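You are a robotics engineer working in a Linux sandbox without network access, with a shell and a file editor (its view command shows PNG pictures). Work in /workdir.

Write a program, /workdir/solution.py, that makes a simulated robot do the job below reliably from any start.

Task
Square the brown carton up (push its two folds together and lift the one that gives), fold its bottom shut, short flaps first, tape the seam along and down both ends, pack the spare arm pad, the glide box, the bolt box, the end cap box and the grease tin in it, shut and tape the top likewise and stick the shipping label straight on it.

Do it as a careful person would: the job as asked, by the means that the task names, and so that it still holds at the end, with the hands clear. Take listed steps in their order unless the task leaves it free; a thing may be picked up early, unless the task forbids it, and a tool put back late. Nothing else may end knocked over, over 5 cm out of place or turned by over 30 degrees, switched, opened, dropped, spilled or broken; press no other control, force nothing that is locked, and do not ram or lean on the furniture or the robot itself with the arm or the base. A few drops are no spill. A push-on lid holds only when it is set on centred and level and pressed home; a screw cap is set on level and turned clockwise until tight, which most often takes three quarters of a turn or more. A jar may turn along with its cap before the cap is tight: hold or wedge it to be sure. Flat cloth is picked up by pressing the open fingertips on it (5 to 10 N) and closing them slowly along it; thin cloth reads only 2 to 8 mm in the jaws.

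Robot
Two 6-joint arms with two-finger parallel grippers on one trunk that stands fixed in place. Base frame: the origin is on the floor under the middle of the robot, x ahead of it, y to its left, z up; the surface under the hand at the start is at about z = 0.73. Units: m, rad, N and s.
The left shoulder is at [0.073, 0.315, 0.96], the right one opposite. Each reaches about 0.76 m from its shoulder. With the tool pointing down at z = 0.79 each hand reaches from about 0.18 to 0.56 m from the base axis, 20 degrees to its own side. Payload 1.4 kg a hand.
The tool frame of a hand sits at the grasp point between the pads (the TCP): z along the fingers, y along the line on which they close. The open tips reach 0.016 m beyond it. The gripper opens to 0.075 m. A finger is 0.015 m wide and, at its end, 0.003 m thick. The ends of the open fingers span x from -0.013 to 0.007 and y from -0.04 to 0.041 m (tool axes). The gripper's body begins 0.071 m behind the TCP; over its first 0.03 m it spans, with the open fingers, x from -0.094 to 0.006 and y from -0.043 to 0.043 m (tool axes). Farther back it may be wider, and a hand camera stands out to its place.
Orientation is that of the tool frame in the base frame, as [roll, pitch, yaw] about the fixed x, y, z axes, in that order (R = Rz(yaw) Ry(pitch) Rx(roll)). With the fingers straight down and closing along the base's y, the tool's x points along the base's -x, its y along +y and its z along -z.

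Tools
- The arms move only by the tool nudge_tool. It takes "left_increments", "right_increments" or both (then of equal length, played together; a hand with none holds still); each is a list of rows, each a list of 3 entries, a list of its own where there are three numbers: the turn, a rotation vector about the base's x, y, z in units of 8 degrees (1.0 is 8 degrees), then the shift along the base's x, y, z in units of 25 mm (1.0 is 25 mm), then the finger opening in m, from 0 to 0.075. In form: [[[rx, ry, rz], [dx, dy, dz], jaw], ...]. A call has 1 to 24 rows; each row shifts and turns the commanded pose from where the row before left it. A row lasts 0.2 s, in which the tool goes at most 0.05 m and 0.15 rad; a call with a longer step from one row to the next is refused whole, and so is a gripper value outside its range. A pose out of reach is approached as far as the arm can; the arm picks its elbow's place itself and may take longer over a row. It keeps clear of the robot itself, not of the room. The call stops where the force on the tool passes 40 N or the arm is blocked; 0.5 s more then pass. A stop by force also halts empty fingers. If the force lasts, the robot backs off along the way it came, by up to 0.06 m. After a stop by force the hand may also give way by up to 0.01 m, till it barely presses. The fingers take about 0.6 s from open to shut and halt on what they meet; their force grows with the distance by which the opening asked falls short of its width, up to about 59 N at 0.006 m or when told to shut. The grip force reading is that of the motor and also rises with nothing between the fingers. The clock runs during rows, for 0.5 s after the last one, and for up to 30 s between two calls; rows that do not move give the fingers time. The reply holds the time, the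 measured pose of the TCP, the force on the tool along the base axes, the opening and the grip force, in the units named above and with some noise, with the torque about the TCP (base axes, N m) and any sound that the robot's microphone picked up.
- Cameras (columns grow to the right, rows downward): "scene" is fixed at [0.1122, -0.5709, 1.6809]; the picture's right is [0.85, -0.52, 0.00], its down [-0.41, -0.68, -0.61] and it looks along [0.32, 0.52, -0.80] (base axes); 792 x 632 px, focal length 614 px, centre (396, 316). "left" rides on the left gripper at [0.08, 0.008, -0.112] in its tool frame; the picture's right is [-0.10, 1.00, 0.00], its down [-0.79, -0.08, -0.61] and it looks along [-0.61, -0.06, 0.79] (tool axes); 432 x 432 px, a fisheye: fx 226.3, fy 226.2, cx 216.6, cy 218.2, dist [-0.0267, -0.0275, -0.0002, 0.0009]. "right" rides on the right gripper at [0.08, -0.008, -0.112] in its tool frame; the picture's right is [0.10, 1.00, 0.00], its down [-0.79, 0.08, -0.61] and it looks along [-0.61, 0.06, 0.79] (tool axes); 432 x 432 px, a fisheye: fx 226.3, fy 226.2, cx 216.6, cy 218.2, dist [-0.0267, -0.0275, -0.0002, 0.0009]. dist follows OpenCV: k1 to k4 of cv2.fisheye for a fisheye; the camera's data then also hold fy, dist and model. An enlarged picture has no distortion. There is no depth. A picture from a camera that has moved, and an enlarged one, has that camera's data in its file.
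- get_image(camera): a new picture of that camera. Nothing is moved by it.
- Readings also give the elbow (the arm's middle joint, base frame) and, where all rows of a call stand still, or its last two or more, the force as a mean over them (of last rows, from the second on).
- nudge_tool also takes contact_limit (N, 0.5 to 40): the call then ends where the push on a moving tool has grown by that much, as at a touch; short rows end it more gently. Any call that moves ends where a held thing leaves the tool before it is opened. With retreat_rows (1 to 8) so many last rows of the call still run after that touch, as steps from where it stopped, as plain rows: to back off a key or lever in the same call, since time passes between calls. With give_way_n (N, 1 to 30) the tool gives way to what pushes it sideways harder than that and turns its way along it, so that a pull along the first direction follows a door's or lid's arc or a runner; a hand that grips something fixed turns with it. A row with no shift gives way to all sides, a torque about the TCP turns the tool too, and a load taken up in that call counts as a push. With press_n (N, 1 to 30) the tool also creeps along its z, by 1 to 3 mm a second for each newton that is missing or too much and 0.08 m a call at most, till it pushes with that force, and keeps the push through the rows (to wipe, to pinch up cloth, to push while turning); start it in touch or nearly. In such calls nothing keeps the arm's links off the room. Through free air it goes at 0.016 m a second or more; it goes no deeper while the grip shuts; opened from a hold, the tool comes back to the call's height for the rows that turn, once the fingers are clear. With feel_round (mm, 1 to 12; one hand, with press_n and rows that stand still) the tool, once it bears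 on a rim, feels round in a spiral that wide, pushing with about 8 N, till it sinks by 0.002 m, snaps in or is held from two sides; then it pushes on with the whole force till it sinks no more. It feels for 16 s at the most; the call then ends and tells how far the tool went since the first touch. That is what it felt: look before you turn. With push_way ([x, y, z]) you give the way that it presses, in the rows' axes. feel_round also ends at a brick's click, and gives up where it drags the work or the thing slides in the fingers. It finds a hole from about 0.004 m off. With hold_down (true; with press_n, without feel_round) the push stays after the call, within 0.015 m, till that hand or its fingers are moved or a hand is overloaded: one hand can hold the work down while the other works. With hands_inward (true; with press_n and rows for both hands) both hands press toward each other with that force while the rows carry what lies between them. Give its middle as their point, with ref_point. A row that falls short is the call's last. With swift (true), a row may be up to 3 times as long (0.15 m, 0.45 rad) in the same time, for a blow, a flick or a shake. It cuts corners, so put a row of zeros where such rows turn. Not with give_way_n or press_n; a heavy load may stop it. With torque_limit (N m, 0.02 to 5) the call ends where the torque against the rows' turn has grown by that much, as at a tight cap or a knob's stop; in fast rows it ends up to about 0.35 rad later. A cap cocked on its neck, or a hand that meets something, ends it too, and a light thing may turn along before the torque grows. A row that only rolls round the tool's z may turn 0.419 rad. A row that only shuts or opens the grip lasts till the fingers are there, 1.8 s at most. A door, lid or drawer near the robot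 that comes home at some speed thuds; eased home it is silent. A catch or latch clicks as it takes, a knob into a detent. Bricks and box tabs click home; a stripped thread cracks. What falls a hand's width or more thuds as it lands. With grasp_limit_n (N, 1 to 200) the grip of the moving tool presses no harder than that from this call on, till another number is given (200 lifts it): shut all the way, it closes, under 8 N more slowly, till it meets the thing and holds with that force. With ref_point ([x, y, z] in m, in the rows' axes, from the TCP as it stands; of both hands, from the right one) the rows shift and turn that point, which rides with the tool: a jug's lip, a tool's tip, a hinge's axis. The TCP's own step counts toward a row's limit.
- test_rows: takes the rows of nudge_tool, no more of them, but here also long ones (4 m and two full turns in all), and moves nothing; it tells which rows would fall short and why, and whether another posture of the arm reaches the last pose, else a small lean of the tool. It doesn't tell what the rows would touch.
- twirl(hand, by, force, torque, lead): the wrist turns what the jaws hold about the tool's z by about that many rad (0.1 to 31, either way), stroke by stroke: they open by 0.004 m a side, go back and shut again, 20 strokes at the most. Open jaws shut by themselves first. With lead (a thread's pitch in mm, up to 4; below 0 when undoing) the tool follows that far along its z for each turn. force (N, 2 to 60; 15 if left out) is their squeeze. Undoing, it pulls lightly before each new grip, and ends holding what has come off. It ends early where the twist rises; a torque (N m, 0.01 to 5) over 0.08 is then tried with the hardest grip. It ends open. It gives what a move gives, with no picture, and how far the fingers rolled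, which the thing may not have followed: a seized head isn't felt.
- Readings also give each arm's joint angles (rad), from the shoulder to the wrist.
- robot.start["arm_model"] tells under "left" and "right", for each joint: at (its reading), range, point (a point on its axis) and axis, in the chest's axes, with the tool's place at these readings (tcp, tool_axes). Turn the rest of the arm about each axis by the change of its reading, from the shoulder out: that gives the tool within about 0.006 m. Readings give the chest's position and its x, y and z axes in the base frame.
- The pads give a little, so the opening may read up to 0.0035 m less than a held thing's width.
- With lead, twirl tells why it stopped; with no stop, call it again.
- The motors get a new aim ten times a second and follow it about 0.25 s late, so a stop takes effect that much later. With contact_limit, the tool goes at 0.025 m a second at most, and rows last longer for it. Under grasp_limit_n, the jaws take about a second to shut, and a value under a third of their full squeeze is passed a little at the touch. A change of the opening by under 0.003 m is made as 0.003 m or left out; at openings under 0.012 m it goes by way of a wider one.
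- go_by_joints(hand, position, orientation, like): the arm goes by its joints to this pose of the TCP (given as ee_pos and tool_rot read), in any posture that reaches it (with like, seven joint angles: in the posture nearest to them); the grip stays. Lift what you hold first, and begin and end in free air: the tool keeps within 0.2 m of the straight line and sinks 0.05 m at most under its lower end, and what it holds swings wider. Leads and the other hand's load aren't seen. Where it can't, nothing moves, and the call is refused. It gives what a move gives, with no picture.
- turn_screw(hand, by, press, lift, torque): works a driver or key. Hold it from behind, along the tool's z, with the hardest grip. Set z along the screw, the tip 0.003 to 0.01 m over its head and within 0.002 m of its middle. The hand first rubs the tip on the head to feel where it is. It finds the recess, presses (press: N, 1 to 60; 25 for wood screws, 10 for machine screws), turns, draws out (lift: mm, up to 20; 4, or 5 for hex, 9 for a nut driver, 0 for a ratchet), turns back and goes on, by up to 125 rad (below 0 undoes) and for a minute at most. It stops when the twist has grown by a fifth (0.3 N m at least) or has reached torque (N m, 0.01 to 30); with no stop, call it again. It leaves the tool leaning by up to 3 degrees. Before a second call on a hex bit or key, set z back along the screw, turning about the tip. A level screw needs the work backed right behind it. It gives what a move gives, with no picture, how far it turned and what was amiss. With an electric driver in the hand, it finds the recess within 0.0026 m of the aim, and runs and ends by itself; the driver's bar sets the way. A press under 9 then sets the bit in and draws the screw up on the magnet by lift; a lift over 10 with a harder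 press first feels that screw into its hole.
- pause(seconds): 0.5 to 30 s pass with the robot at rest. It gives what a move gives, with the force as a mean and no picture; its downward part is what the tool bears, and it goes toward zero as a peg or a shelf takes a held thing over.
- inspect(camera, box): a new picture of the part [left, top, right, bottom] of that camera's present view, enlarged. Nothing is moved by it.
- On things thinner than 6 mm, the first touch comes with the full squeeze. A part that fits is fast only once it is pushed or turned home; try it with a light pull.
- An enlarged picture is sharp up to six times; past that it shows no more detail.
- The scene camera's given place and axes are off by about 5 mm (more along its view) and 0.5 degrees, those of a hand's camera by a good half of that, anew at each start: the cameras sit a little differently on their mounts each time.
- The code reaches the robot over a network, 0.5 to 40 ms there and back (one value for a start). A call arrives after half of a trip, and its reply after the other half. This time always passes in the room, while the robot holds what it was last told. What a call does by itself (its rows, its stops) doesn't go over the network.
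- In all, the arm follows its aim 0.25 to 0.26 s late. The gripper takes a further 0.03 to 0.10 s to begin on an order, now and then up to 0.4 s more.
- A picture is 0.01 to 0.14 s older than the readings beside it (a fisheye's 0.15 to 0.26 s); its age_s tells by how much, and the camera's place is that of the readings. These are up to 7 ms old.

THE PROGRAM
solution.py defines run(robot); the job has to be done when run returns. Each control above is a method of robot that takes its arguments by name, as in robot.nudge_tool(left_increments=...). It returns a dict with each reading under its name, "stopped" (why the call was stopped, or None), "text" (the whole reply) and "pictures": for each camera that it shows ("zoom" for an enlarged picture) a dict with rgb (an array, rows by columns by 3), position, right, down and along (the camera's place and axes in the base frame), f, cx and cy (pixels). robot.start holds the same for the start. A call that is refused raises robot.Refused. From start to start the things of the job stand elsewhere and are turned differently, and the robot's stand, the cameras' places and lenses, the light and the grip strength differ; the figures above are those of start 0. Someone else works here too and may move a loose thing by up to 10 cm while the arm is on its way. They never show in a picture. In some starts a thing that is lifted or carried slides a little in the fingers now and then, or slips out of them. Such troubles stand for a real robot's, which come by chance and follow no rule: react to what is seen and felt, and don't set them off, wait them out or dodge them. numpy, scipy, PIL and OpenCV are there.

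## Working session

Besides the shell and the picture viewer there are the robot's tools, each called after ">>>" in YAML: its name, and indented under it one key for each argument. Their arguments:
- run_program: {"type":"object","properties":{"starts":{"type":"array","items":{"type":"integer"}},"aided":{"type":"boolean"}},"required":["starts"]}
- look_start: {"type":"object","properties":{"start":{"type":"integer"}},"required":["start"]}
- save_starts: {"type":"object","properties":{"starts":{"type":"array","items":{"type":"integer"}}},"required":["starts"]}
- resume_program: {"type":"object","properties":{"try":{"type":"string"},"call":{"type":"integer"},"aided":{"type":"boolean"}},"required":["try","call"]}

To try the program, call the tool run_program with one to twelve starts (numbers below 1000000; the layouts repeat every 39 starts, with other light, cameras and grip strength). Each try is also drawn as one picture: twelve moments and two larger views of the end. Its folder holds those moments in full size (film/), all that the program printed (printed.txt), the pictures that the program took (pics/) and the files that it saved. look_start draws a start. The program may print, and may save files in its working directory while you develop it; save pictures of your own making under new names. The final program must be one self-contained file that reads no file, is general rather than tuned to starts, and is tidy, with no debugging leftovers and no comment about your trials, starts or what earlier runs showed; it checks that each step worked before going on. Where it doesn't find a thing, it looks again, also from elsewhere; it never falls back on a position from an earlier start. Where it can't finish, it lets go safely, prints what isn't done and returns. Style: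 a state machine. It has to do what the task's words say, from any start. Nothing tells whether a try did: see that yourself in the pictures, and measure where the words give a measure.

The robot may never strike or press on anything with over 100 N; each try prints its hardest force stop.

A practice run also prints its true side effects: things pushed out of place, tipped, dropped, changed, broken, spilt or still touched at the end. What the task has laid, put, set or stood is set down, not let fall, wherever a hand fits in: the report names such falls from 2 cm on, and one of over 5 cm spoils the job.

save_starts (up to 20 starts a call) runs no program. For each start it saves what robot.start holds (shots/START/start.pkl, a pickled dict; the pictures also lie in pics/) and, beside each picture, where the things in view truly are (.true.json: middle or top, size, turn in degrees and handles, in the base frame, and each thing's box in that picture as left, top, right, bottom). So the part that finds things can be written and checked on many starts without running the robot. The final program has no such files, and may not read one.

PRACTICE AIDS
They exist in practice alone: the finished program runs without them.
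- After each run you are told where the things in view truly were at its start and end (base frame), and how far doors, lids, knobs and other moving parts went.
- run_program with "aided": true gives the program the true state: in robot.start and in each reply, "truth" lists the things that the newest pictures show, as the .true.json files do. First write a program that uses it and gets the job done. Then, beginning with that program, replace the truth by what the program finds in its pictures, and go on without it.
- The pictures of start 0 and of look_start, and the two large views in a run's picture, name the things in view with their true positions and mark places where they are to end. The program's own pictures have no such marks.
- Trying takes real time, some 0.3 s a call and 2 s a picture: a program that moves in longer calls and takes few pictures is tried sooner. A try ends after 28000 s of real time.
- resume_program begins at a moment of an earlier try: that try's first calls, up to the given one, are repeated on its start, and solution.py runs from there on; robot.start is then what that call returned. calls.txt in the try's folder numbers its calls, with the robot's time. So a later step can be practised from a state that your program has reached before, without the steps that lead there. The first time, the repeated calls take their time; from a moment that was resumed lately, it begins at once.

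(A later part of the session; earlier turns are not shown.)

```bash
cd /workdir; awk '/def on_label/,0' src/poses.py | head -60; echo -------; awk '/def draw_label/,0' src/job.py
```

```text
def on_label(label, back, up, slope):
    """Jaws round the label's near end, which they bend up by so many degrees, and drawn back and up with it."""
    return label @ shift(-0.019 - back, 0, up) @ turn(slope * DEG * Y) @ poke(-0.02 * X, (1, 0.14, 0), Y)
-------
    def draw_label(self):
        """Pinches the label's free end and draws it off its feeder."""
        arms, eyes, label = self.arms, self.eyes, self.eyes.things['label']
        slope = max((20, 28, 36, 44), key=lambda slope: min(0.1, *(
            arms['right'].ease(on_label(label, back, -0.01, slope), eyes.parts('label')) for back in (0, 0.045))))

        def at(back, up):
            return on_label(label, back, up, slope)

        self.travel(dict(right=at(0.045, 0.015)), dict(right=0.03))
        label = self.look_at('label', 'right')
        for back in (0.03, 0.0):
            arms.move(dict(right=at(back, -0.02 * np.sin(slope * DEG))), 0.01)
            arms.settle('right')
        arms.stay(5, jaws=dict(right=0), grasp_limit_n=20)
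        say('pinch slope %d' % slope, 'right')  # dev
        arms.move(dict(right=[at(0.02, 0.012), at(0.04, 0.035)]), 0.008)
        arms.move(dict(right=at(0.04, 0.1)))
        views = eyes.overlook(label[:3, 3], 0.2) + eyes.look('right')
        if eyes.adjust(SHAPES['label'], label, (0.005, 0.005, 0, 0, 0, 0.05), views, 'label')[1] > WELL_MET:
            raise Trouble('the jaws missed the label')
        arms['right'].held = held = Held('label', inv(on_label(np.eye(4), 0, 0, 0)), cover(SHAPES['label'][0]), 0, 0)
        self.home['label'] = at(0, 0) @ held.pose
        return 'lay_label'

    def lay_label(self):
        """Lays the label on the carton beside the seam, and lets go of it once the other hand holds it down."""
        arms, eyes = self.arms, self.eyes

        def spot():
            return eyes.carton.centre() @ shift(-0.044, 0, LID) @ turn(-np.pi / 2 * Z)

        def at(back, up):
            return on_label(aim, back, up, 28)

        def tip(aside, up):
            return arms['left'].eased(lambda lean: slanted('left', spot(), (0.03, aside, up), lean, 40, Y))

        aim = spot()
        self.go_to_carton(dict(left=tip(0.06, 0.07), right=at(0, 0.085)), SHUT)
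        aim = spot()
        for tries_left in (2, 1, 0):
            arms.move(dict(right=at(-0.018, 0.06)), 0.015)
            arms.settle('right')
            peek('over', 0.15)  # dev
            arms.move(dict(right=[at(-0.006, 0.03), at(0, 0.001)]), 0.008)
            say('down', 'right')  # dev
            views = eyes.overlook(aim[:3, 3], 0.15) + eyes.look('left')
            label, met = eyes.adjust(LABEL_AHEAD, spot(), (0.012, 0.012, 0.002, 0, 0, 0.12), views, 'label', NEAR_SPREADS)
            note('laid', met=met, thing=('label', label), views=views, off=(inv(spot()) @ label)[:3, 3] * 1000, turn=heading(inv(spot()) @ label) / DEG)  # dev
            if met < BARELY_MET or pieces_between(label, spot(), LABEL_SLACK, 4 * DEG) == 1 or not tries_left:
                break
            arms.move(dict(right=[at(-0.006, 0.03), at(-0.018, 0.06)]), 0.008)
            aim = spot() @ inv(level(*label[:2, 3], heading(label), aim[2, 3])) @ aim
        arms.move(dict(left=[tip(0, 0.03), tip(0, 0.012), tip(0, -0.002)]), 0.015)
        arms.stay(3, pushes=dict(left=-6 * Z))
        peek('tacked', 0.15)  # dev
        eyes.things['label'], arms['right'].held = spot(), None
        arms.stay(3, jaws=dict(right=0.008))
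        arms.move(dict(right=[at(0.03, 0.003), at(0.04, 0.05)]), 0.008)
        peek('let go', 0.15)  # dev
        arms.move(dict(left=[tip(0, 0.015), tip(0.03, 0.07)]), pushes=dict(left=0 * Z))
        self.park('left')
        return 'press_label'

    def press_label(self):
        """Presses the label down from end to end, and checks that it sits straight."""
        arms, eyes = self.arms, self.eyes

        def tips(along, height):
            return arms['right'].eased(lambda lean: slanted('right', eyes.things['label'], (along, 0, height), lean, 0))

        self.travel(dict(right=tips(0, 0.06)), dict(right=0.045))
        label = self.look_at('label', 'right')
        for along in (0, 0.042, -0.042):
            arms.move(dict(right=[tips(along, 0.015), tips(along, -0.002)]), 0.015)
            arms.stay(3, pushes=dict(right=-8 * Z))
            arms.move(dict(right=tips(along, 0.015)), pushes=dict(right=0 * Z))
        self.park(*HANDS)
        if abs((inv(self.look_at_carton(*HANDS).place) @ label)[0, 0]) > np.sin(10 * DEG):
            print("The label doesn't sit straight.")
        self.done.add('stick the label on')
        return None

    def let_go(self):
        """Takes the pushes off, lets go of all but a thing that is still held, and draws the hands back."""
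        arms, eyes = self.arms, self.eyes
        with suppress(Trouble):
            arms.ease_off(*HANDS)
        arms.wait(1)
        for hand, arm in arms.arm.items():
            if arm.held and abs(arms.opening(hand) - arm.held.width) > 0.008:
                pose = arms.pose(hand) @ arm.held.pose
                eyes.things[arm.held.name] = level(*pose[:2, 3], heading(pose), TABLE + BOARD)
                eyes.missing.add(arm.held.name)
                arm.held = None
            arm.point = TIP * Z
        with suppress(Trouble):
            arms.stay(3, jaws={h: arms[h].jaw if arms[h].held else min(arms.opening(h) + 0.012, 0.075) for h in HANDS})
        for hand, arm in arms.arm.items():
            if pieces_between(arm.goal, park(hand), 0.03, 0.3) > 1:
                back = arm.eased(lambda way: arm.above(arm.goal @ shift(0, 0, -way), 0.015), (0.03, 0.02, 0.01, 0), 0.06)
                with suppress(Trouble):
                    arms.move({hand: [back, arm.above(back, 0.07)]}, 0.02)

    def search(self, name):
        """Looks for a thing from several places, and farther round."""
        eyes = self.eyes
        x, y, _ = eyes.things[name][:3, 3]
        hand = 'left' if y > 0 else 'right'
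        views = eyes.overlook(vec(x, y, TABLE), 0.35) + eyes.look(hand)
        for aside in () if self.arms[hand].held else (0.08, -0.08):
            point = (np.clip(x, 0.33, 0.45), SIDE[hand] * np.clip(abs(y) + aside, 0.1, 0.5), 0.99)
            self.travel({hand: self.arms[hand].eased(lambda lean: slanted(hand, np.eye(4), point, 14 + lean, 0))}, {hand: 0.075})
            views += eyes.overlook(vec(x, y, TABLE), 0.35) + eyes.look(hand)
        eyes.find(name, views, sure=False, reach=0.22)

    def recover(self):
        """After trouble: gets the hands clear, finds how things stand now, and goes on from there."""
        eyes, state = self.eyes, self.failed
        self.let_go()
        self.park(*HANDS)
        if state == 'survey':
            return state
        for name in sorted(eyes.missing):
            self.search(name)
        if state in ('centre', 'squeeze', 'square_up', 'stand_up'):
            return self.take_stock()
        if state == 'turn_over':
            return 'fetch_board' if self.is_upright() else state
        if state in ('fold_short', 'fold_long'):
            self.expect_flaps()
        self.look_at_carton(*HANDS, flaps=0.15)
        if state == 'pack' and not self.arms['left'].held:
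            return self.count_load('fetch_board')
        return 'lay_gun' if state in ('tape', 'return_gun') else state

    def take_stock(self):
        """Finds how far the carton has been opened, and names the step that comes next."""
        carton = self.eyes.carton
        guesses = [carton._replace(stance=LYING, opening=a * DEG) for a in (2, 20, 45, 70, 90)]
        if self.failed == 'stand_up':
            guesses.append(Carton(self.station(), ON_FLAPS, np.pi / 2, np.zeros(4)))
        carton = self.look_at_carton(*HANDS, guesses=guesses, opening=0.15)
        if carton.stance == ON_FLAPS:
            return 'fold_short'
        return 'centre' if carton.opening < 10 * DEG else 'square_up' if carton.opening < 60 * DEG else 'stand_up'

    def give_up(self):
        """Sets down what the hands hold where it came from, and takes them away."""
        self.let_go()
        for hand, arm in self.arms.arm.items():
            if arm.held:
                name = arm.held.name
                place = self.gun_rest() if name == 'gun' else self.home[name]
                self.travel({hand: arm.above(place @ inv(arm.held.pose), 0.05)})
                self.put(hand, place, 0.02)
                self.arms.move({hand: arm.above(arm.goal, 0.08)})
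        self.park(*HANDS)


def run(robot):
    job, state = Job(robot), 'survey'
    job, state = spy(job, state)  # dev
    while state:
        try:
            following = getattr(job, state)()
            job.tries[state] = 0
        except Trouble as trouble:
            print(f'{state}: {trouble}')
            peek('TROUBLE %s %s' % (state, trouble))  # dev
            job.tries[state] += 1
            job.failed = job.failed if state == 'recover' else state
            following = None if state == 'give_up' else 'give_up' if job.tries[state] > RETRIES else 'recover'
        state = following
        state = mark(state)  # dev
    undone = [step for step in STEPS if step not in job.done]
    print('Not done: ' + ', '.join(undone) + '.' if undone else 'The job is done.')
```

```bash
cd /workdir; sed -n 1,470p src/job.py | cut -c1-220
```

```text
# ---------------------------------------------------------------- the job

LEANS = range(4, 60, 2)
PIVOT, RETRIES = 0.036, 4
LABEL_SLACK = 0.012  # dev
SWUNG = 33  # dev
SHUT = dict(left=0, right=0)
# For each thing that is picked up: its width between the jaws (a box may have fallen on its side), its weight and
# the squeeze that it bears.
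HANDLING = {'gun': ((0.022,), 4.3, 200), 'spare arm pad': ((0.05,), 2.0, 20), 'glide box': ((0.05, 0.038), 2.4, 12),
            'bolt box': ((0.04, 0.03), 1.0, 12), 'end cap box': ((0.04, 0.034), 2.0, 12), 'grease tin': ((0.052,), 1.0, 12)}
# The load goes in as two stacks in the middle, out of the flaps' way. For each thing: its place in the carton, and
# the hand's lean and offset on it with which both the wrist and the camera clear the short flaps.
PACKING = {'spare arm pad': ((0.034, -0.02, 0.0), 14, 0.006), 'glide box': ((-0.034, -0.007, 0.0), 7, 0.01),
           'bolt box': ((0.034, -0.003, 0.024), 0, 0.006), 'end cap box': ((-0.034, -0.002, 0.038), 7, 0.011),
           'grease tin': ((0.034, -0.002, 0.054), 0, 0.002)}
STEPS = (('square the carton up', 'fold the bottom shut', 'tape the bottom') + tuple(f'pack the {name}' for name in ITEMS)
         + ('put the order board back', 'fold the top shut', 'tape the top', 'put the tape gun back', 'stick the label on'))
# The strokes that fold two opposite flaps, the left hand's and the right hand's. For each: the flap's angle,
# how far from its crease it is pushed, and how hard. Each hand braces the carton against the other.
SHORT_STROKES = np.array([[key, key] for key in ((0, 0.068, 0), (18, 0.067, 3), (45, 0.064, 3.3), (75, 0.061, 3.3),
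                                                 (110, 0.058, 3), (140, 0.056, 2.5))])
LONG_STROKES = np.array([[(0, 0.075, 0), (0, 0.05, 0)], [(16, 0.075, 5.2), (10, 0.05, 5)], [(34, 0.074, 5.4), (10, 0.05, 4.5)],
                         [(24, 0.074, 2), (4, 0.05, 2)], [(24, 0.05, 2), (4, 0.075, 1.5)], [(30, 0.05, 6), (16, 0.075, 5.2)],
                         [(30, 0.05, 5), (50, 0.072, 5.5)], [(20, 0.052, 1), (36, 0.072, 1.5)], [(20, 0.077, 1), (36, 0.074, 1.5)],
                         [(32, 0.075, 5.4), (48, 0.073, 5.2)], [(50, 0.072, 5.6), (52, 0.07, 5.6)],
                         [(70, 0.068, 5.8), (70, 0.067, 5.8)], [(90, 0.066, 6), (90, 0.066, 6)]])
KEPT_BEND = 0.61


def packing_grips(name):
    """The ways to hold a thing across its width."""
    (body,), (_, lean, offset) = SHAPES[name], PACKING[name]
    grip = tool((offset, 0, 2 * body.half[2] + 0.002), (np.tan(lean * DEG), 0, -1), -X)
    return [turn(a * DEG * Z) @ grip for a in range(0, 360, 45 if body.disc else 180)]


class Job:
    """The states of the job: each does one step, checks it and names the next."""

    def __init__(self, robot):
        self.arms = Arms(robot)
        self.eyes = Eyes(robot, self.arms)
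        self.home, self.done, self.tries, self.failed = {}, set(), Counter(), None
        self.bent, self.stuck = np.zeros((2, 2)), set()

    def unpacked(self):
        return [name for name in ITEMS if name not in self.eyes.load]

    def end(self):
        return 'top' if self.eyes.carton.stance == ON_BOTTOM else 'bottom'

    def travel(self, goals, jaws=None):
        """Moves through free air, keeping high beyond the order board, where other things lie."""
        held = [self.arms[hand].held.name for hand in HANDS if self.arms[hand].held]
        beyond = box(shift(0.6, self.eyes.things.get('order board', shift(Y))[1, 3] + 0.45, TABLE), (0.8, 0.4, 0.26), GREY)
        obstacles = self.eyes.parts(*held) + self.eyes.leaflet + [beyond]
        if not self.arms.travel(goals, obstacles, jaws):
            self.arms.travel({hand: park(hand) for hand in HANDS}, obstacles)
            if not self.arms.travel(goals, obstacles, jaws):
                raise Trouble('no free way for the arms')

    def park(self, *hands):
        self.travel({hand: park(hand) for hand in hands})

    def is_tube(self):
        """Whether the carton stands with no end shut, so that it can still go out of square."""
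        return self.eyes.carton.stance == ON_FLAPS and 'fold the bottom shut' not in self.done

    def carton_views(self, *hands):
        return self.eyes.overlook(self.eyes.carton.middle()[:3, 3], 0.3) + self.eyes.look(*hands)

    def look_at_carton(self, *hands, **unsure):
        return self.eyes.find_carton(self.carton_views(*hands), **{'opening': 0.1 * self.is_tube(), **unsure})

    def go_to_carton(self, goals, jaws, **unsure):
        """Takes the hands to the carton, and finds it from there, where it should still be."""
        before = self.eyes.carton.place
        self.travel(goals, jaws)
        if pieces_between(before, self.look_at_carton(*HANDS, **unsure).place, 0.025, 0.2) > 1:
            raise Trouble('the carton has been moved')
        return self.eyes.carton

    def look_at(self, name, *hands, sure=True):
        return self.eyes.find(name, self.eyes.overlook(self.eyes.things[name][:3, 3], 0.25) + self.eyes.look(*hands), sure)

    def look_at_board(self, guess):
        """Finds the order board near a guess, and what lies on it, which should have gone along."""
        eyes, things = self.eyes, self.eyes.things
        views = eyes.overlook(guess[:3, 3], 0.25) + eyes.look('left')
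        riders = {name: inv(things['order board']) @ things[name] for name in self.unpacked() if eyes.on_board('order board', things[name])}
        things.update({name: guess @ pose for name, pose in riders.items()}, **{'order board': guess})
        board = eyes.find('order board', views, sure=False)
        things['order board'] = board = level(*board[:2, 3], heading(board))
        things.update({name: board @ pose for name, pose in riders.items()})
        for name in riders:
            with suppress(Trouble):
                eyes.find(name, views)
        return board

    def expect(self, **changes):
        """Notes what a move should have made of the carton, for the next look to start from."""
        self.eyes.carton = self.eyes.carton._replace(**changes)

    def corridor(self, x):
        """The place midway between the two boards at x, turned along them."""
        lines = []
        for name, side in (('order board', 1), ('packing board', -1)):
            board = self.eyes.things[name]
            slope = np.tan(heading(board))
            across = SHAPES[name][0].half[1] * np.hypot(1, slope)
            lines.append((board[1, 3] + slope * (x - board[0, 3]) - side * across, np.arctan(slope)))
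        return level(x, *np.mean(lines, 0))

    def before_leaflet(self, places, right):
        """The first of the places at which the lying carton, with its right end so far out, is clear of the leaflet."""
        edge = chain((CREASES[0] + FLAP, right, 0.005), (CREASES[0] + FLAP, LEFT_FOLD, 0.005), 0, 40)
        return max(places, key=lambda place: min(clearance(moved(place, edge), self.eyes.leaflet), 0.007))

    def flat_place(self):
        """Where the carton is opened: between the boards, and as far off as suits the arms and the leaflet allows."""
        ways = [(x, 0) for x in np.linspace(0.548, 0.504, 12)] + [(0.504 + 0.002 * a, -a) for a in range(3, 19, 3)] + [(0.495, 0)]
        return self.before_leaflet([self.corridor(x) @ turn(a * DEG * Z) @ shift(0, WIDTH / 2 - 0.004, 0) for x, a in ways], RIGHT_FOLD)

    def tube_place(self, place):
        """Where the opened carton is stood up from: before the station, and with room for the hands at its near end."""
        place = place @ shift(0, np.clip(self.station()[1, 3] - place[1, 3], -0.16, 0), 0)
        return self.before_leaflet([shift(x * X) @ place @ turn(a * DEG * Z) for x in np.linspace(max(0.53 - place[0, 3], 0), 0, 10)
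                                    for a in (0, 3, 6)], -LEFT_FOLD)

    def station(self):
        """Where the carton stands while it is shut and taped: there both hands get at its flaps and its seam."""
        x, aside = (0.42, 0) if self.unpacked() else (0.46, -0.04)
        y = np.clip(self.corridor(0.45)[1, 3] + aside, -0.05, 0.04)
        return level(x, y, (54 + 130 * y) * DEG)

    def gun_rest(self):
        """Where the gun lies between its uses: on its board and across the arm, so that it can be taken either way round."""
        things, rests = self.eyes.things, []
        for across in np.linspace(-0.005, 0.035, 9):
            x, y, z = apply(things['packing board'], (-0.115, across, BOARD + GUN_HEIGHT))
            bearing = np.arctan2(y - SHOULDER['right'][1], x - SHOULDER['right'][0])
            rests.append(level(x, y, bearing + 67 * DEG, z) @ shift(-SHAPES['gun'][0].pose[:3, 3] * [1, 1, 0]))
        return max(rests, key=lambda rest: min(clearance(moved(rest, GUN_BALLS), placed(things['feeder'], SHAPES['feeder'])), 0.01))

    def hover(self, hand, name, grips):
        """Brings the open jaws close over a thing, and follows it if it is moved meanwhile. Returns the easiest grip."""
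        arms, arm = self.arms, self.arms[hand]
        others, least = self.eyes.parts(name, 'order board', 'packing board'), min(HANDLING[name][0][0] + 0.028, 0.075)
        for _ in range(4):
            pose = self.eyes.things[name]
            grip = max(grips, key=lambda grip: arm.ease(pose @ grip, others))
            angles = arm.angles(pose @ grip)[0]
            jaw = max(np.linspace(0.075, least, 4), key=lambda jaw: min(clearance(arm.balls(angles, jaw), others), 0.002))
            self.travel({hand: arm.above(pose @ grip, 0.08)}, {hand: jaw})
            before, pose = pose, self.look_at(name, hand)
            if pieces_between(before, pose, 0.02, 0.25) == 1:
                arms.move({hand: raised(pose @ grip, 0.045 if name == 'gun' else 0.03)}, 0.02)
                arms.settle(hand)
                if pieces_between(pose, self.look_at(name, hand), 0.01, 0.15) == 1:
                    return grip
                arms.move({hand: arm.above(pose @ grip, 0.08)})
        raise Trouble(f"the {name} doesn't stay in one place")

    def take(self, hand, name, grips):
        """Picks a thing up from above."""
        arms, arm = self.arms, self.arms[hand]
        widths, weight, squeeze = HANDLING[name]
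        grip = self.hover(hand, name, grips)
        goal = self.eyes.things[name] @ grip
        arms.move({hand: goal}, 0.01)
        say('down', hand)  # dev
        if (arms.pose(hand) - goal)[2, 3] > 0.007:
            raise Trouble(f"the jaws don't get round the {name}")
        arms.settle(hand)
        self.home.setdefault(name, self.eyes.things[name])
        arms.stay(5, jaws={hand: 0}, grasp_limit_n=squeeze)
        say('grip', hand)  # dev
        if np.abs(np.subtract(widths, arms.opening(hand))).min() > 0.005:
            raise Trouble(f'the jaws missed the {name}')
        # The jaws have brought the thing to their middle; along and across them it has stayed where it was.
        seat = shift(apply(inv(arms.pose(hand)), goal[:3, 3]) * (1, 0, 1)) @ inv(grip)
        arm.held = Held(name, seat, GUN_BALLS if name == 'gun' else cover(SHAPES[name][0]), weight, arms.opening(hand))
        arms.move({hand: arm.above(arm.goal, 0.05)})

    def put(self, hand, pose, wider):
        """Sets down what a hand holds close over its place, and opens the jaws by so much."""
        arms, arm = self.arms, self.arms[hand]
        held, goal = arm.held, pose @ inv(arm.held.pose)
        arms.move({hand: raised(goal, 0.016)}, 0.018)
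        arms.settle(hand)
        arms.move({hand: raised(goal, -0.003)}, 0.006)
        say('set', hand)  # dev
        if (arms.pose(hand) - goal)[2, 3] > 0.016:
            raise Trouble(f'something is in the way of the {held.name}')
        self.eyes.things[held.name], arm.held, arm.point = pose, None, TIP * Z
        arms.stay(3, jaws={hand: held.width + wider})

    def move_gun(self, pose, grips=(CARRYING_GRIP, TAPING_GRIP)):
        """Lays the gun at a place, unless it lies there."""
        arm = self.arms['right']
        if not arm.held:
            if pieces_between(self.look_at('gun', 'right'), pose, 0.02, 0.2) == 1:
                return
            self.take('right', 'gun', grips)
        self.travel(dict(right=arm.above(pose @ inv(arm.held.pose), 0.05)))
        self.eyes.find_held('right', self.eyes.overlook(pose[:3, 3], 0.25) + self.eyes.look('right'))
        self.put('right', pose, 0.028)
        self.arms.move(dict(right=arm.above(arm.goal, 0.08)))
        if pieces_between(self.look_at('gun', 'right'), pose, 0.025, 0.3) > 1:
            raise Trouble("the gun doesn't lie where it was set")

    def haul(self, spots, start, goal, press):
        """Takes a thing over the table from start to goal by fingertips at spots(hand, place), which push as press() tells."""
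        arms, hands = self.arms, list(press())

        def lags():
            return np.array([(arms[h].goal - arms.pose(h))[:3, 3] * [1, 1, 0] for h in hands])

        arms.play({h: [spots(h, start)] * 4 for h in hands}, pushes=press())
        count, at_rest, pulls = pieces_between(start, goal, 0.03, 0.15), lags(), np.zeros((len(hands), 3))
        for k in range(count + 4):
            places = [blend(start, goal, min(1, (k + i / 3) / count)) for i in (1, 2, 3)]
            arms.play({h: [spots(h, place) for place in places] for h in hands}, rest=0,
                      pushes={h: press()[h] + pull for h, pull in zip(hands, pulls)})
            note('  haul', lag=((lags() - at_rest) * 1000).round()[:, :2].ravel(), pull=pulls[:, :2].ravel())  # dev
            if k >= count - 1 and np.abs(lags() - at_rest).max() < 0.006:
                break
            # The harder a hand presses, the softer its wrist is sideways.
            pulls = np.clip(pulls + 380 / np.linalg.norm(press()[hands[0]]) * (lags() - at_rest), -6, 6)
        arms.ease_off(*hands)

    def drag(self, hands, spots, start, goal, weight):
        """Drags a flat thing under fingertips that spots(hand, place, height) sets on it."""
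        arms, press = self.arms, 3 + weight
        arms.move({h: [spots(h, start, 0.015), spots(h, start, -0.002)] for h in hands}, 0.012)
        if max((arms.pose(h) - arms[h].goal)[2, 3] for h in hands) > 0.014:
            raise Trouble('something lies under a fingertip')
        ways = {h: (spots(h, goal, 0) - spots(h, start, 0))[:3, 3] * [1, 1, 0] for h in hands}
        pushes = {h: 0.28 * (press + weight) * way / max(np.linalg.norm(way), 0.02) - press * Z for h, way in ways.items()}
        self.haul(lambda h, place: spots(h, place, -0.002), start, goal, lambda: pushes)
        arms.move({h: arms[h].above(arms.pose(h), 0.06) for h in hands})

    def move_board(self, goal):
        """Drags the order board, with what lies on it, under a fingertip set where there is room; unless it is there."""
        arm, board = self.arms['left'], self.eyes.things['order board']
        spots = [np.sign(board[0, 0]) * vec(x, y, 0) for x in np.linspace(0, -0.075, 11) for y in (0, -0.012, 0.012, -0.03, 0.03)]

        def room(spot):
            return min(clearance(moved(board, np.array([[*spot[:2], 0.03, 0]])), self.eyes.parts('order board')), 0.04) - 0.2 * abs(spot[1])

        def tip(hand, place, height):
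            point = apply(place, spot + (BOARD + height) * Z)
            return arm.eased(lambda lean: slanted(hand, np.eye(4), point, lean, 0, Y if goal[1, 3] < 0.33 else -Y))

        for _ in range(4):
            if pieces_between(board, goal, 0.025, 0.3) == 1:
                return
            before, spot = board, max(spots, key=room)
            self.travel(dict(left=tip('left', board, 0.06)), dict(left=0))
            board = self.look_at_board(board)
            if pieces_between(board, before, 0.012, 0.1) == 1 and room(spot) > max(map(room, spots)) - 0.012:
                self.drag(['left'], tip, board, goal, 4.5 + sum(HANDLING[name][1] for name in self.unpacked()))
                board = self.look_at_board(blend(board, goal, 0.8))
        if pieces_between(board, goal, 0.025, 0.3) > 1:
            raise Trouble("the order board doesn't follow")

    def clasp(self, height, goal, goal_height):
        """Sets both hands' fingertips on the long walls of the standing carton. Returns their poses by place and height."""
        arms, place = self.arms, self.eyes.carton.place

        def tips(hand, place, height, out=0.0, spin=0, swing=None):
            opening = self.eyes.carton.opening if self.is_tube() else np.pi / 2
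            return on_long_wall(hand, place, opening, height, (swings[hand] if swing is None else swing) - SIDE[hand] * spin, out)

        ends = ((place, height + 0.02, 0.03), (place, height), (goal, goal_height))
        swings = {h: arms[h].easiest(lambda s: [tips(h, *end, swing=s) for end in ends], sorted(range(-40, most, 5), key=lambda s: abs(s - best)))
                  for h, best, most in (('left', 45, 95), ('right', 20, 60))}
        place = self.go_to_carton({h: tips(h, *ends[0]) for h in HANDS}, SHUT, flaps=0.05).place
        arms.move({h: tips(h, place, height, 0.015) for h in HANDS})
        arms.settle(*HANDS)
        arms.move({h: tips(h, place, height) for h in HANDS}, 0.008)
        return tips

    def inward(self, force):
        """Pushes of the two hands toward each other."""
        way = unit(self.arms.tip('right') - self.arms.tip('left'))
        return dict(left=force * way, right=-force * way)

    def unclasp(self):
        arms, out = self.arms, self.inward(-0.025)
        arms.ease_off(*HANDS)
        arms.move({h: [shift(out[h] + up * Z) @ arms[h].goal for up in (0.003, 0.03)] for h in HANDS})

    def slide(self, goal, slack=1):
        """Slides the standing carton to a place, unless it is there."""
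        for _ in range(3):
            if pieces_between(self.eyes.carton.place, goal, 0.012 * slack, 0.09 * slack) == 1:
                return
            height = 0.08 if self.eyes.carton.stance == ON_BOTTOM else 0.15
            tips = self.clasp(height, goal, height)
            self.haul(lambda h, place: tips(h, place, height), self.eyes.carton.place, goal, lambda: self.inward(8))
            self.unclasp()
            self.expect(place=goal)
            self.look_at_carton(*HANDS, flaps=0.05)
        if pieces_between(self.eyes.carton.place, goal, 0.025, 0.17) > 1:
            raise Trouble("the carton doesn't slide to its place")

    def survey(self):
        """Finds everything, and learns from the same pictures how arms and cameras stray."""
        arms, eyes = self.arms, self.eyes
        self.park(*HANDS)
        views = eyes.look(*CAMERAS)
        eyes.first_look(views)
        eyes.calibrate(views, (14, 10, 7, 5, 3))
        eyes.find_small_things(views)
        middle = eyes.carton.middle()[:3, 3]
        for view in SURVEY:
            self.travel({h: arms[h].eased(lambda more: survey_pose(h, middle, view, more), range(0, 50, 5)) for h in HANDS})
            views += eyes.look(*HANDS)
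        self.travel({hand: park(hand) for hand in HANDS}, SHUT)
        for hand in HANDS:
            eyes.sight_fingertips(hand, views)
        for pose in (eyes.carton.middle(), eyes.things['order board'], eyes.things['packing board']):
            views += eyes.overlook(pose[:3, 3], 0.25)
        eyes.calibrate(views, (10, 7, 5, 3))
        eyes.find_small_things(views[:3] + views[-5:])
        met = eyes.calibrate(views, (4, 3, 2, 1.5, 1.3))
        note('survey', met=met, views=views)  # dev
        if met < WELL_MET:
            raise Trouble("the pictures don't agree")
        eyes.find_leaflet(views[:3] + views[-5:], views)
        return 'turn_gun'

    def turn_gun(self):
        """Turns the gun on its board, out of the carton's way and to where it can be taken for taping."""
        self.move_gun(self.gun_rest())
        return 'centre'

    def centre(self):
        """Drags the flat carton to the middle between the boards, where there is room at both folds."""
        arms, goal = self.arms, self.flat_place()
        spots = dict(left=(-0.02, 0.07, 0.01), right=(-0.02, -0.13, 0.014))

        def tips(hand, place, height, lean=None):
            return slanted(hand, place, spots[hand] + height * Z, lean or leans[hand], 10)

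        place = self.look_at_carton(*HANDS).place
        for _ in range(3):
            if pieces_between(place, goal, 0.015, 0.1) == 1:
                break
            leans = {h: arms[h].easiest(lambda lean: [tips(h, p, 0.04, lean) for p in (place, goal)], LEANS) for h in HANDS}
            place = self.go_to_carton({h: tips(h, place, 0.04) for h in HANDS}, SHUT).place
            self.drag(HANDS, tips, place, shift(0.005 * X) @ goal, 1)
            self.expect(place=goal)
            place = self.look_at_carton(*HANDS).place
        if pieces_between(place, goal, 0.025, 0.17) > 1:
            raise Trouble("the carton isn't between the boards")
        return 'squeeze'

    def at_fold(self, hand, place, y, z):
        """Shut fingertips beside the lying carton, toed in so that one corner of them meets its fold."""
        tilt, toe = dict(left=(24, 8), right=(16, -4))[hand]
        toed = place @ shift(-0.025, y, 0) @ turn(toe * DEG * Z)
        return self.arms[hand].eased(lambda lean: slanted(hand, toed, z * Z, lean, tilt), LEANS)

    def touch_down(self, place, spots):
        """Sets fingertips on the table beside the carton's folds, and tells where they are from its place."""
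        arms = self.arms
        arms.move({h: self.at_fold(h, place, y, 0.02) for h, y in spots.items()})
        arms.settle(*spots)
        arms.move({h: self.at_fold(h, place, y, -0.002) for h, y in spots.items()}, 0.008)
        arms.stay(2, pushes={h: -3 * Z for h in spots})
        return {h: apply(inv(place), arms.tip(h)) for h in spots}

    def squeeze(self):
        """Pushes the folds together till the carton gives, and lifts the right one."""
        arms, spots = self.arms, dict(left=LEFT_FOLD + 0.008, right=RIGHT_FOLD - 0.01)
        place = self.go_to_carton({h: self.at_fold(h, self.eyes.carton.place, spots[h], 0.035) for h in HANDS}, SHUT).place
        floor = self.touch_down(place, spots)['right'][2]

        def at(hand):
            return apply(inv(place), arms.tip(hand))

        # Only a push on the lower edge of the upper layer opens the carton: any higher or lower just tilts it.
        aim = floor + 0.015
        for _ in range(5):
            arms.move(dict(right=[self.at_fold('right', place, RIGHT_FOLD - out, aim) for out in (0.013, 0.008)]), 0.005,
                      pushes=dict(right=0 * Z))
            arms.move(dict(right=self.at_fold('right', place, RIGHT_FOLD + 0.009, aim)), 0.005)
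            too_high = at('right')[2] - floor - 0.0106
            note('clamp', left=at('left') * 1000, right=at('right') * 1000, floor=floor * 1000, over=(at('right')[2] - floor) * 1000, span=(at('left') - at('right'))[1] * 1000)  # dev
            if abs(too_high) < 0.0013:
                break
            aim -= 0.8 * too_high
        stop, grip, across = at('left'), at('right'), place[:3, 1]

        def press(force, openings, step=0.008):
            """Lifts the right fold under a push, and tells how much nearer the hands are than that push explains."""
            rights = [self.at_fold('right', place, *(grip + right_fold(a) + 0.00033 * force * Y)[1:]) for a in openings]
            arms.move(dict(left=self.at_fold('left', place, stop[1] - 0.00033 * force, stop[2] - 0.003), right=rights), step,
                      pushes=dict(left=-3 * Z - force * across, right=force * across))
            return np.linalg.norm(stop - grip) - np.linalg.norm(at('left') - at('right')) - 0.0008 * force

        most = 20 + 3 * self.tries['squeeze']
        for force, opening in [(4, 2), (7, 3), (7, 11)] + [(force, 11) for force in np.linspace(10, most, most // 3 - 2)]:
            nearer = press(force, [opening])
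            peek('f%d nearer %.1f' % (force, nearer * 1000))  # dev
            if nearer > 0.012:
                raise Trouble('a fingertip slipped off its fold')
        for force, opening in ((12, 16), (10, 22), (7, 35)):
            nearer = press(force, [opening])
        peek('gave nearer %.1f' % (nearer * 1000))  # dev
        if nearer > 0.009:
            press(4, (40, 45, 50), 0.012)
            press(2, range(55, 86, 5), 0.012)
            peek('upright')  # dev
        press(0, range(80 if nearer > 0.009 else 30, 10, -10), 0.025)
        arms.ease_off(*HANDS)
        arms.move(dict(left=raised(arms.pose('left'), 0.04), right=shift(0.04 * Z - 0.015 * across) @ arms.pose('right')))
        guesses = [self.eyes.carton._replace(opening=a * DEG) for a in (4, 20)]
        if self.look_at_carton(*HANDS, guesses=guesses, opening=0.1).opening < 10 * DEG:
            raise Trouble("the carton didn't give")
        return 'square_up'

    def square_up(self):
        """Lifts the right fold till the carton is square, and on past that, so that it stays open."""
        arms, carton = self.arms, self.eyes.carton
        right, start = arms['right'], max(carton.opening / DEG - 5, 12)

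        def held(place, opening, out=0.0):
            return right.eased(lambda lean: cradle(place, opening, lean, out), range(14, 60, 2))

        goals = dict(left=self.at_fold('left', carton.place, LEFT_FOLD + 0.008, 0.035), right=raised(held(carton.place, start, 0.02), 0.02))
        place = self.go_to_carton(goals, dict(left=0, right=CRADLE_JAW), opening=0.05).place
        stop = self.touch_down(place, dict(left=LEFT_FOLD + 0.008))['left']
        arms.move(dict(right=held(place, start, 0.02)), 0.015)
        arms.move(dict(right=held(place, start, -0.005)), 0.01)
        place, across = place @ shift(0, stop[1] - LEFT_FOLD - 0.006, 0), place[:3, 1]
        arms.play(dict(right=[held(place, a) for a in np.arange(start + 3, 62, 4)]), pushes=dict(right=3 * across))
        arms.play(dict(right=[held(place, a) for a in range(62, 91, 4)]), pushes=dict(right=1.5 * across - 2 * Z))
        peek('ninety')  # dev
        arms.move(dict(left=self.at_fold('left', place, LEFT_FOLD + 0.006, 0.018), right=held(place, 90)), 0.008,
                  pushes=dict(left=0 * Z, right=1.5 * across - Z))
        place = self.tube_place(place)
        arms.move(dict(left=self.at_fold('left', place, LEFT_FOLD + 0.004, 0.018), right=held(place, 90)), 0.012,
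                  pushes=dict(left=-2.5 * across, right=2 * across - Z))
        self.expect(place=place, opening=np.pi / 2)
        carton = self.look_at_carton(*HANDS, opening=0.15)
        if carton.opening < 70 * DEG:
            raise Trouble('the right fold slipped out of the hand')
        place = carton.place
        arms.play(dict(right=[held(place, a) for a in range(91, 96)]), pushes=dict(right=2 * across - 6 * Z))
        peek('shifted')  # dev
        arms.move(dict(left=self.at_fold('left', place, LEFT_FOLD + 0.06, 0.05)), pushes=dict(left=0 * Z))
        self.park('left')
        peek('alone')  # dev
        arms.play(dict(right=[held(place, a) for a in range(99, 115, 3)]), pushes=dict(right=across - 6 * Z))
        peek('114')  # dev
        arms.play(dict(right=[held(place, a) for a in range(116, 141, 4)]), pushes=dict(right=-2 * Z), rest=10)
        peek('over')  # dev
        arms.play(dict(right=[raised(held(place, a), 0.006) for a in range(136, 110, -4)]), pushes=dict(right=0 * Z), rest=0)
        arms.move(dict(right=right.above(held(place, 111), 0.06)), 0.015)
        guesses = [self.eyes.carton._replace(opening=a * DEG) for a in (25, 50, 75, 100)]
        if not 60 * DEG < self.look_at_carton(*HANDS, guesses=guesses, opening=0.15).opening < 115 * DEG:
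            raise Trouble("the carton doesn't stay square")
        self.done.add('square the carton up')
        return 'stand_up'
```

```bash
cd /workdir; sed -n 470,808p src/job.py | cut -c1-220
```

```text
        return 'stand_up'

    def stand_up(self):
        """Takes the tube by its two short bottom flaps and stands it at the station, bottom up."""
        arms, carton, end = self.arms, self.eyes.carton, self.station()
        slopes = dict(left=26, right=26)

        def ready(hand, back):
            return raised(pinch(hand, carton.middle(), carton.opening, slopes[hand], -back), 0.04)

        backs = {h: arms[h].easiest(lambda back: ready(h, back), (0.018, 0.014, 0.01, 0.006), 0.07) for h in HANDS}
        carton = self.go_to_carton({h: ready(h, backs[h]) for h in HANDS}, dict(left=0.04, right=0.04), opening=0.1)
        for depth in (0.01 - min(backs.values()), PINCH_DEPTH):
            arms.move({h: pinch(h, carton.middle(), carton.opening, slopes[h], depth) for h in HANDS}, 0.012)
            arms.settle(*HANDS)
        start = level(*carton.middle()[:2, 3], heading(carton.place))

        def hold(hand, angle, lift, slope=None):
            return pinch(hand, tipped(start, end, angle, lift), np.pi / 2, slopes[hand] if slope is None else slope)

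        def carry(stages):
            arms.move({h: [hold(h, *stage) for stage in stages] for h in HANDS})
            say('carried')  # dev
            peek('carried')  # dev
            if min(map(arms.opening, HANDS)) < 0.001:
                raise Trouble('a flap slipped out of the jaws')

        arms.stay(5, jaws=SHUT, grasp_limit_n=20)
        say('pinch')  # dev
        carry([(a, 0.015) for a in range(4, 45, 4)] + [(48, 0.008), (50, 0)])
        for hand in HANDS:
            arms.stay(2, jaws={hand: 0.016})
            slopes[hand] = arms[hand].easiest(lambda s: [hold(hand, a, 0.01, s) for a in (50, 80, 90)],
                                              sorted(range(-40, 28, 4), key=lambda s: abs(s + 24)))
            arms.move({hand: hold(hand, 50, 0)})
            arms.stay(4, jaws={hand: 0})
        carry([(a, min(0.014, (a - 46) / 1000)) for a in range(54, 91, 4)] + [(90, 0.003)])
        arms.stay(2, jaws=dict(left=0.03, right=0.03))
        arms.move({h: arms[h].above(arms[h].goal, 0.04) for h in HANDS})
        self.expect(place=end, stance=ON_FLAPS, opening=np.pi / 2)
        self.look_at_carton(*HANDS)
        return 'fold_short'

    def bend(self, short, at, centre, strokes):
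        """Pushes the short or the long flaps through strokes, with fingertips at(hand, angle, reach), and feels them go."""
        arms, bent = self.arms, self.bent[short].copy()
        for a, b in zip(strokes, strokes[1:]):
            angles, reaches, forces = np.linspace(a, b, int(max(np.abs(b - a)[:, 0].max(), 12) / 4.5) + 1)[1:].T
            # A flap that was bent before pushes back only past the angle that it has kept.
            angles = np.maximum(angles, bent[:, None] * (KEPT_BEND + (1 - KEPT_BEND) * forces / strokes[..., 2].max()))
            arms.play({h: [at(h, *row) for row in zip(angles[i], reaches[i])] for i, h in enumerate(HANDS)}, rest=0,
                      pushes={h: -forces[i, :, None] * (np.outer(SIDE[h] * np.cos(angles[i] * DEG), centre[:3, short])
                                                        + np.outer(np.sin(angles[i] * DEG), Z)) for i, h in enumerate(HANDS)})
            angle, reach = np.transpose([flap_under(h, centre, short, arms.tip(h)) for h in HANDS])
            peek('stroke %d %d tips %.0f %.0f reach %.0f %.0f' % (*b[:, 0], *angle, *reach * 1000)) if b[:, 2].min() > 2 else 0  # dev
            if (reach < 0.6 * b[:, 1]).any() or (angle < b[:, 0] - 25).any():
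                raise Trouble("a flap doesn't give")
            self.bent[short] = np.maximum(self.bent[short], np.minimum(angle, b[:, 0]) - 5)
        return angle

    def expect_flaps(self):
        """Notes how far the flaps stay bent by themselves."""
        (back, front), (left, right) = np.minimum(KEPT_BEND * self.bent, 90)
        self.expect(flaps=vec(front, left, back, right) * DEG)

    def fold_short(self):
        """Folds the short flaps in, and keeps them bent well past flat till they hardly spring back."""
        self.slide(self.station(), 1.5)
        arms, centre = self.arms, self.eyes.carton.centre()

        def at(hand, angle, reach, *off):
            return arms[hand].eased(lambda lean: on_short_flap(hand, centre, angle, reach, lean, *off))

        centre = self.go_to_carton({h: at(h, 0, 0.1, 0.028) for h in HANDS}, SHUT, opening=0.05).centre()
        arms.move({h: at(h, 0, 0.068, 0.02) for h in HANDS}, 0.015)
        reached, aims = self.bend(1, at, centre, SHORT_STROKES), vec(140, 140)
        for _ in range(4):
            aims += np.clip(151 - reached, 0, 10)
            arms.play({h: [at(h, aim, 0.056)] * 3 for h, aim in zip(HANDS, aims)})
            reached = vec(*(flap_under(h, centre, 1, arms.tip(h))[0] for h in HANDS))
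            peek('bend %.0f %.0f' % tuple(reached))  # dev
            if reached.min() > 147:
                break
        if reached.min() < 140:
            raise Trouble("a short flap doesn't go far enough")
        arms.wait(30)
        peek('held')  # dev
        arms.play({h: [at(h, a, 0.058) for a in range(140, 59, -10)] for h in HANDS}, pushes={h: 0 * Z for h in HANDS})
        arms.move({h: arms[h].above(arms[h].goal, 0.06) for h in HANDS})
        self.bent[1] = reached
        self.expect_flaps()
        self.look_at_carton(*HANDS, opening=0.03, flaps=0.05)
        return 'fold_long'

    def fold_long(self):
        """Folds the long flaps by turns, and creases them."""
        self.slide(self.station(), 2.5)
        arms, centre = self.arms, self.eyes.carton.centre()

        def at(hand, angle, reach, *off):
            return arms[hand].eased(lambda lean: on_long_flap(hand, centre, angle, reach, lean, *off))

        centre = self.go_to_carton(dict(left=at('left', 0, 0.075, 0.025), right=at('right', 0, 0.052, 0.025)), SHUT, flaps=0.05).centre()
        arms.move(dict(left=at('left', 0, 0.075, 0.02), right=at('right', 0, 0.052, 0.02)))
        if self.bend(0, at, centre, LONG_STROKES).min() < 84:
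            raise Trouble("a long flap doesn't go flat")
        arms.wait(15)
        arms.move({h: [shift(SIDE[h] * out * centre[:3, 0] + up * Z) @ arms[h].goal for out, up in ((0.015, 0.04), (0.03, 0.08))]
                   for h in HANDS}, pushes={h: 0 * Z for h in HANDS})
        self.expect_flaps()
        self.look_at_carton(*HANDS, opening=0.03, flaps=0.1)
        self.done.add(f'fold the {self.end()} shut')
        return 'tape'

    def tape(self):
        """Holds the long flaps shut and runs the gun up one end, along the seam and down the other end."""
        arms, eyes, gun = self.arms, self.eyes, self.arms['right']
        self.slide(self.station(), 2.5)
        self.park('left')
        self.take('right', 'gun', [TAPING_GRIP])
        centre, steer, wall, top = eyes.carton.centre(), np.zeros(3), END + ROLLER_RADIUS, LID + ROLLER_RADIUS
        # The play of the wrist lets the roller stray sideways as the gun swings over. A further pass runs a little aside.
        aside = (-0.0035, -0.0075, 0.0005)[self.tries['tape'] % 3]

        def aim(y, z, pitch):
            return rolling(centre @ shift(steer + (aside - 0.025 * y) * X), y, z, pitch) @ inv(gun.held.pose)

        def look():
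            views = eyes.overlook(centre[:3, 3], 0.35) + eyes.look(*HANDS)
            if not eyes.find_held('right', views):
                raise Trouble("can't make out how the gun sits in the jaws")
            if inv(gun.held.pose)[2, 3] > TAPING_GRIP[2, 3] + 0.012:
                raise Trouble('the gun has slid in the jaws')
            gun.point = apply(gun.held.pose, ROLLER)
            return eyes.find_carton(views, flaps=0.05).centre()

        def roll(stations, push=(0, 0), hold=None):
            """Steers the roller through stations (y, z, pitch) with a push (y, z). Returns what was heard, a letter
            for each sound: the tape rips (r) off its roll every 20 mm as it sticks, and snaps (s) where it is cut."""
            force, extra, sounds = np.linalg.norm(push), 0.0, []
            way = vec(0, *push) / max(force, 1)
            along = np.eye(3) - np.outer(way, way)
            for y, z, pitch in stations:
                pushes = dict(right=(force + extra) * centre[:3, :3] @ way, **(dict(left=centre[:3, 1:3] @ hold) if hold else {}))
                arms.move({**{h: arms[h].goal for h in pushes}, 'right': aim(y, z, pitch)}, 0.012, pushes=pushes, rest=1)
                sounds.append(''.join(word[0] for word in re.findall('rip|snap', arms.heard[-1])))
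                off = apply(inv(centre), arms.tip('right')) - (aside - 0.025 * y, y, z)
                note('  roll', to=(round(y * 1000), round(z * 1000)), off=(off * 1000).round().astype(int), steer=(steer * 1000).round().astype(int), F=centre[:3, :3].T @ arms.force('right'), extra=float(extra), heard=ar
                true_roller(centre)  # dev
                if np.abs(along @ off).max() > 0.025:
                    raise Trouble('the roller left the seam')
                steer[:] = np.clip(along @ (steer - 0.5 * off), -0.025, 0.025)
                silent = len(sounds) >= 3 and not any(sounds[-3:])
                extra = np.clip(extra + 0.5 * (force - arms.force('right') @ centre[:3, :3] @ way) + 1.5 * silent, -1, 0.5 * force)
            return ''.join(sounds)

        self.travel(dict(left=raised(on_both_flaps(centre, 52)[0], 0.035), right=aim(-wall - 0.035, 0.02, 88)), dict(left=0.072))
        centre = look()
        arms.move(dict(left=raised(on_both_flaps(centre, 52)[0], 0.025)))
        arms.settle('left')
        angles = np.arange(48, 93, 4)
        poses, jaws = zip(*(on_both_flaps(centre, a) for a in angles))
        arms.play(dict(left=poses), dict(left=jaws), dict(left=-np.outer(np.interp(angles, (52, 90), (0, 13)), Z)))
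        self.expect(flaps=np.full(4, np.pi / 2))
        centre = look()
        arms.move(dict(right=aim(-wall - 0.01, 0.003, 88)))
        arms.settle('right')
        near = roll([(-wall, 0.003, 88)], (3, 0), (-1.5, -13))
        near += roll([(-wall, z, 88) for z in (0.003, 0.012, 0.021, 0.03, 0.037, 0.042)], (6, 0), (-3, -13))
        near += roll([(-wall - 0.002, 0.043, 88)], hold=(0, -13))
        seam = roll([(-wall - 0.002, top, 87), (-END - 0.003, top + 0.005, 85), (-0.112, top + 0.003, 83)])
        seam += roll([(-0.112, top, 82)], (0, -4))
        seam += roll([(y, top, 82) for y in np.linspace(-0.112, -0.002, 12)], (0, -8))
        arms.move(dict(left=shift(0.02 * centre[:3, 1] + 0.03 * Z) @ arms['left'].goal), pushes=dict(left=0 * Z))
        arms.move(dict(left=brace(centre, 0.03)), jaws=dict(left=0))
        centre = look()
        arms.move(dict(left=brace(centre, 0.003)), 0.01)
        arms.stay(2, pushes=dict(left=-12 * Z))
        seam += roll([(y, top, np.interp(y, (0, 0.12), (78, 44))) for y in np.linspace(0.008, 0.108, 11)], (0, -8))
        seam += roll([(0.108, top + 0.002, 46)])
        # Hanging past the end, the gun leans out in the play of the wrist.
        wall -= 0.006
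        far = roll([(END + 0.006, top + 0.003, 42), (wall + 0.011, LID + 0.002, 40), (wall + 0.009, 0.041, 39), (wall + 0.001, 0.04, 38)])
        far += roll([(wall, 0.04, 38)], (-3, 0), (1.5, -15))
        far += roll(np.linspace((wall, 0.04, 38), (wall, 0.0, 41), 6), (-6, 0), (3, -17))
        for pitch in range(45, 75, 4):
            if not far.endswith('s'):
                far += roll([(wall, 0.0, pitch)], (-5, 0))
        note('taped', near=near, seam=seam, far=far)  # dev
        arms.move(dict(left=arms['left'].goal, right=aim(wall + 0.026, 0.015, 52)), 0.012, pushes=dict(left=-12 * Z, right=0 * Z))
        arms.move(dict(left=brace(centre, 0.04)), pushes=dict(left=0 * Z))
        self.park('left')
        arms.move(dict(right=aim(wall + 0.016, 0.11, 55)))
        self.stuck |= {pattern for pattern, sounds in (('r{3}$', near), ('^r{11,}$', seam), ('^r{3}', far)) if re.search(pattern, sounds)}
        if len(self.stuck) == 3:
            self.done.add(f'tape the {self.end()}')
        elif self.tries['tape'] < RETRIES:
            raise Trouble("the tape didn't stick all the way")
        return 'lay_gun'

    def lay_gun(self):
        """Lays the gun on its board, ready to be taken either way round."""
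        self.move_gun(self.gun_rest())
        self.look_at_carton('left', flaps=0.1)
        if self.tries['tape']:
            return 'tape'
        return 'turn_over' if self.end() == 'bottom' else 'turn_carton'

    def turn_over(self):
        """Lifts the carton by two points below its middle, so that it swings bottom down, and sets it down."""
        arms, eyes = self.arms, self.eyes
        grip, high = CREASES[0] + FLAP - PIVOT, 0.178
        goal = self.station()
        tips = self.clasp(grip, goal, high)
        place = eyes.carton.place
        arms.stay(3, pushes=self.inward(10))
        arms.move({h: [tips(h, place, grip + 0.024), tips(h, goal, grip + 0.044, 0, 10)] for h in HANDS}, 0.012)
        arms.move({h: tips(h, goal, high, 0, 15) for h in HANDS}, 0.008)
        for twist in (10, 10, 15, 0):
            arms.wait(8)
            if eyes.lean(LID + PIVOT, self.carton_views(*HANDS)) < SWUNG * DEG or not twist:
                break
            # Fingertips that twist against each other don't hold the carton back by their friction.
            for by in (twist, 0, 0):
                arms.move({h: tips(h, goal, high, 0, 15 + SIDE[h] * by) for h in HANDS}, pushes=self.inward(10))
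        if np.linalg.norm(arms.tip('left') - arms.tip('right')) < WIDTH - 0.015:
            raise Trouble('the carton slipped out of the hands')
        say('up')  # dev
        peek('up')  # dev
        arms.move({h: tips(h, goal, 0.12, 0, 15) for h in HANDS}, 0.012)
        arms.move({h: tips(h, goal, LID + PIVOT - 0.003, 0, 15) for h in HANDS}, 0.008)
        say('down')  # dev
        self.unclasp()
        self.expect(place=goal)
        if not self.is_upright():
            raise Trouble("the carton didn't turn over")
        return 'fetch_board'

    def is_upright(self):
        """Finds the carton with its bottom taped, and tells whether it stands on that."""
        eyes, views = self.eyes, self.carton_views(*HANDS)
        upright = eyes.carton._replace(stance=ON_BOTTOM, flaps=np.zeros(4))
        inverted = upright._replace(stance=ON_FLAPS, flaps=np.full(4, np.pi / 2))
        place = eyes.find_carton(views, [upright, inverted]).place
        if eyes.tape_on_top(views):
            eyes.carton = inverted._replace(place=place)
            return False
        eyes.find_carton(views, [upright._replace(place=place)], 0.05, 0.05)
        self.bent, self.stuck = np.zeros((2, 2)), set()
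        return True

    def fetch_board(self):
        """Brings the carton and the order board to where the left hand reaches straight down to both."""
        left, things = self.arms['left'], self.eyes.things
        self.park('left')
        board = self.look_at_board(things['order board'])
        self.home.setdefault('order board', board)
        grips = [[things[name] @ grip for grip in packing_grips(name)] for name in self.unpacked()]
        rim = np.pad(edge_points(box(shift(0, 0, 0.02), (WIDTH + 2 * CARD, 2 * END, 0.03), BROWN), 0.02)[0], ((0, 0), (0, 1)))

        def ease(pull, others=()):
            return min(0.13, *(max(left.ease(shift(-pull * X) @ grip, others) for grip in ways) for ways in grips))

        def room(place):
            around = placed(shift(-pull * X) @ board, SHAPES['order board']) + self.eyes.parts('carton')
            return min(4 * clearance(moved(place, rim), around) + 0.05, ease(pull, self.eyes.carton._replace(place=place).parts()))

        pull = max(np.arange(0, 0.25, 0.01), key=ease)
        pull += 0.025 * (pull > 0)
        self.slide(max((level(0.375, y, (49 + 100 * y) * DEG) for y in np.linspace(0.04, -0.05, 10)), key=room))
        self.park('right')
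        self.move_board(shift(-pull * X) @ board)
        return 'pack'

    def pack(self):
        """Takes the next thing from the order board and sets it in the carton."""
        arms, eyes, arm, name = self.arms, self.eyes, self.arms['left'], self.unpacked()[0]
        if not arm.held:
            self.take('left', name, packing_grips(name))

        def spot():
            place = eyes.carton.place @ shift(PACKING[name][0] + 2 * CARD * Z)
            return level(*place[:2, 3], heading(place @ tool(0 * Z, -Z, Y) @ arm.held.pose), place[2, 3])

        def over(pose, *heights):
            return [arm.above(pose, TABLE + z - pose[2, 3]) for z in heights]

        self.travel(dict(left=over(spot() @ inv(arm.held.pose), 0.24)[0]))
        views = self.carton_views(*HANDS)
        eyes.find_held('left', views[1:2])
        eyes.find_carton(views, flaps=0.05)
        arms.move(dict(left=over(spot() @ inv(arm.held.pose), 0.24, 0.21)))
        arms.settle('left')
        arms.move(dict(left=over(spot() @ inv(arm.held.pose), 0.18, 0.15, 0.125)), 0.018)
        self.put('left', spot(), 0.01)
        arms.move(dict(left=over(arm.goal, 0.125, 0.15, 0.18)), 0.02)
        inside = eyes.look('left')
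        arms.move(dict(left=over(arm.goal, 0.23)))
        pose, met = eyes.adjust(SHAPES[name], eyes.things[name], (0.01, 0.01, 0.003, 0, 0, 0.12), inside, name, NEAR_SPREADS)
        note('packed', met=met, thing=(name, pose))  # dev
        if met < HARDLY_MET:
            pose = inv(eyes.carton.place) @ eyes.things[name]
            eyes.things[name] = self.look_at_carton(*HANDS, flaps=0.1).place @ pose
            if not eyes.in_carton(eyes.find(name, inside + eyes.look('left'))):
                raise Trouble(f"the {name} isn't in the carton")
        return self.count_load('pack')

    def count_load(self, more):
        """Takes what was seen inside the carton as packed, and names the state for more of that, or the one after."""
        eyes = self.eyes
        for name in self.unpacked():
            if eyes.in_carton(eyes.things[name]):
                eyes.load[name] = inv(eyes.carton.place) @ eyes.things.pop(name)
                self.done.add(f'pack the {name}')
        return more if self.unpacked() else 'return_board'

    def return_board(self):
        """Pushes the order board back, and slides the carton to the station."""
        self.look_at_board(self.eyes.things['order board'])
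        self.move_board(self.home['order board'])
        self.done.add('put the order board back')
        self.slide(self.station())
        return 'fold_short'

    def turn_carton(self):
        """Turns the carton's seam toward the robot, as the label will lie in the hand."""
        y = np.clip(self.corridor(0.48)[1, 3], -0.06, 0.04)
        self.slide(level(0.48, y, (98 + 100 * y) * DEG))
        self.park('left')
        return 'return_gun'

    def return_gun(self):
        """Turns the gun back to how it lay."""
        self.move_gun(self.home['gun'], [CARRYING_GRIP])
        self.done.add('put the tape gun back')
        return 'draw_label'

    def draw_label(self):
        """Pinches the label's free end and draws it off its feeder."""
```

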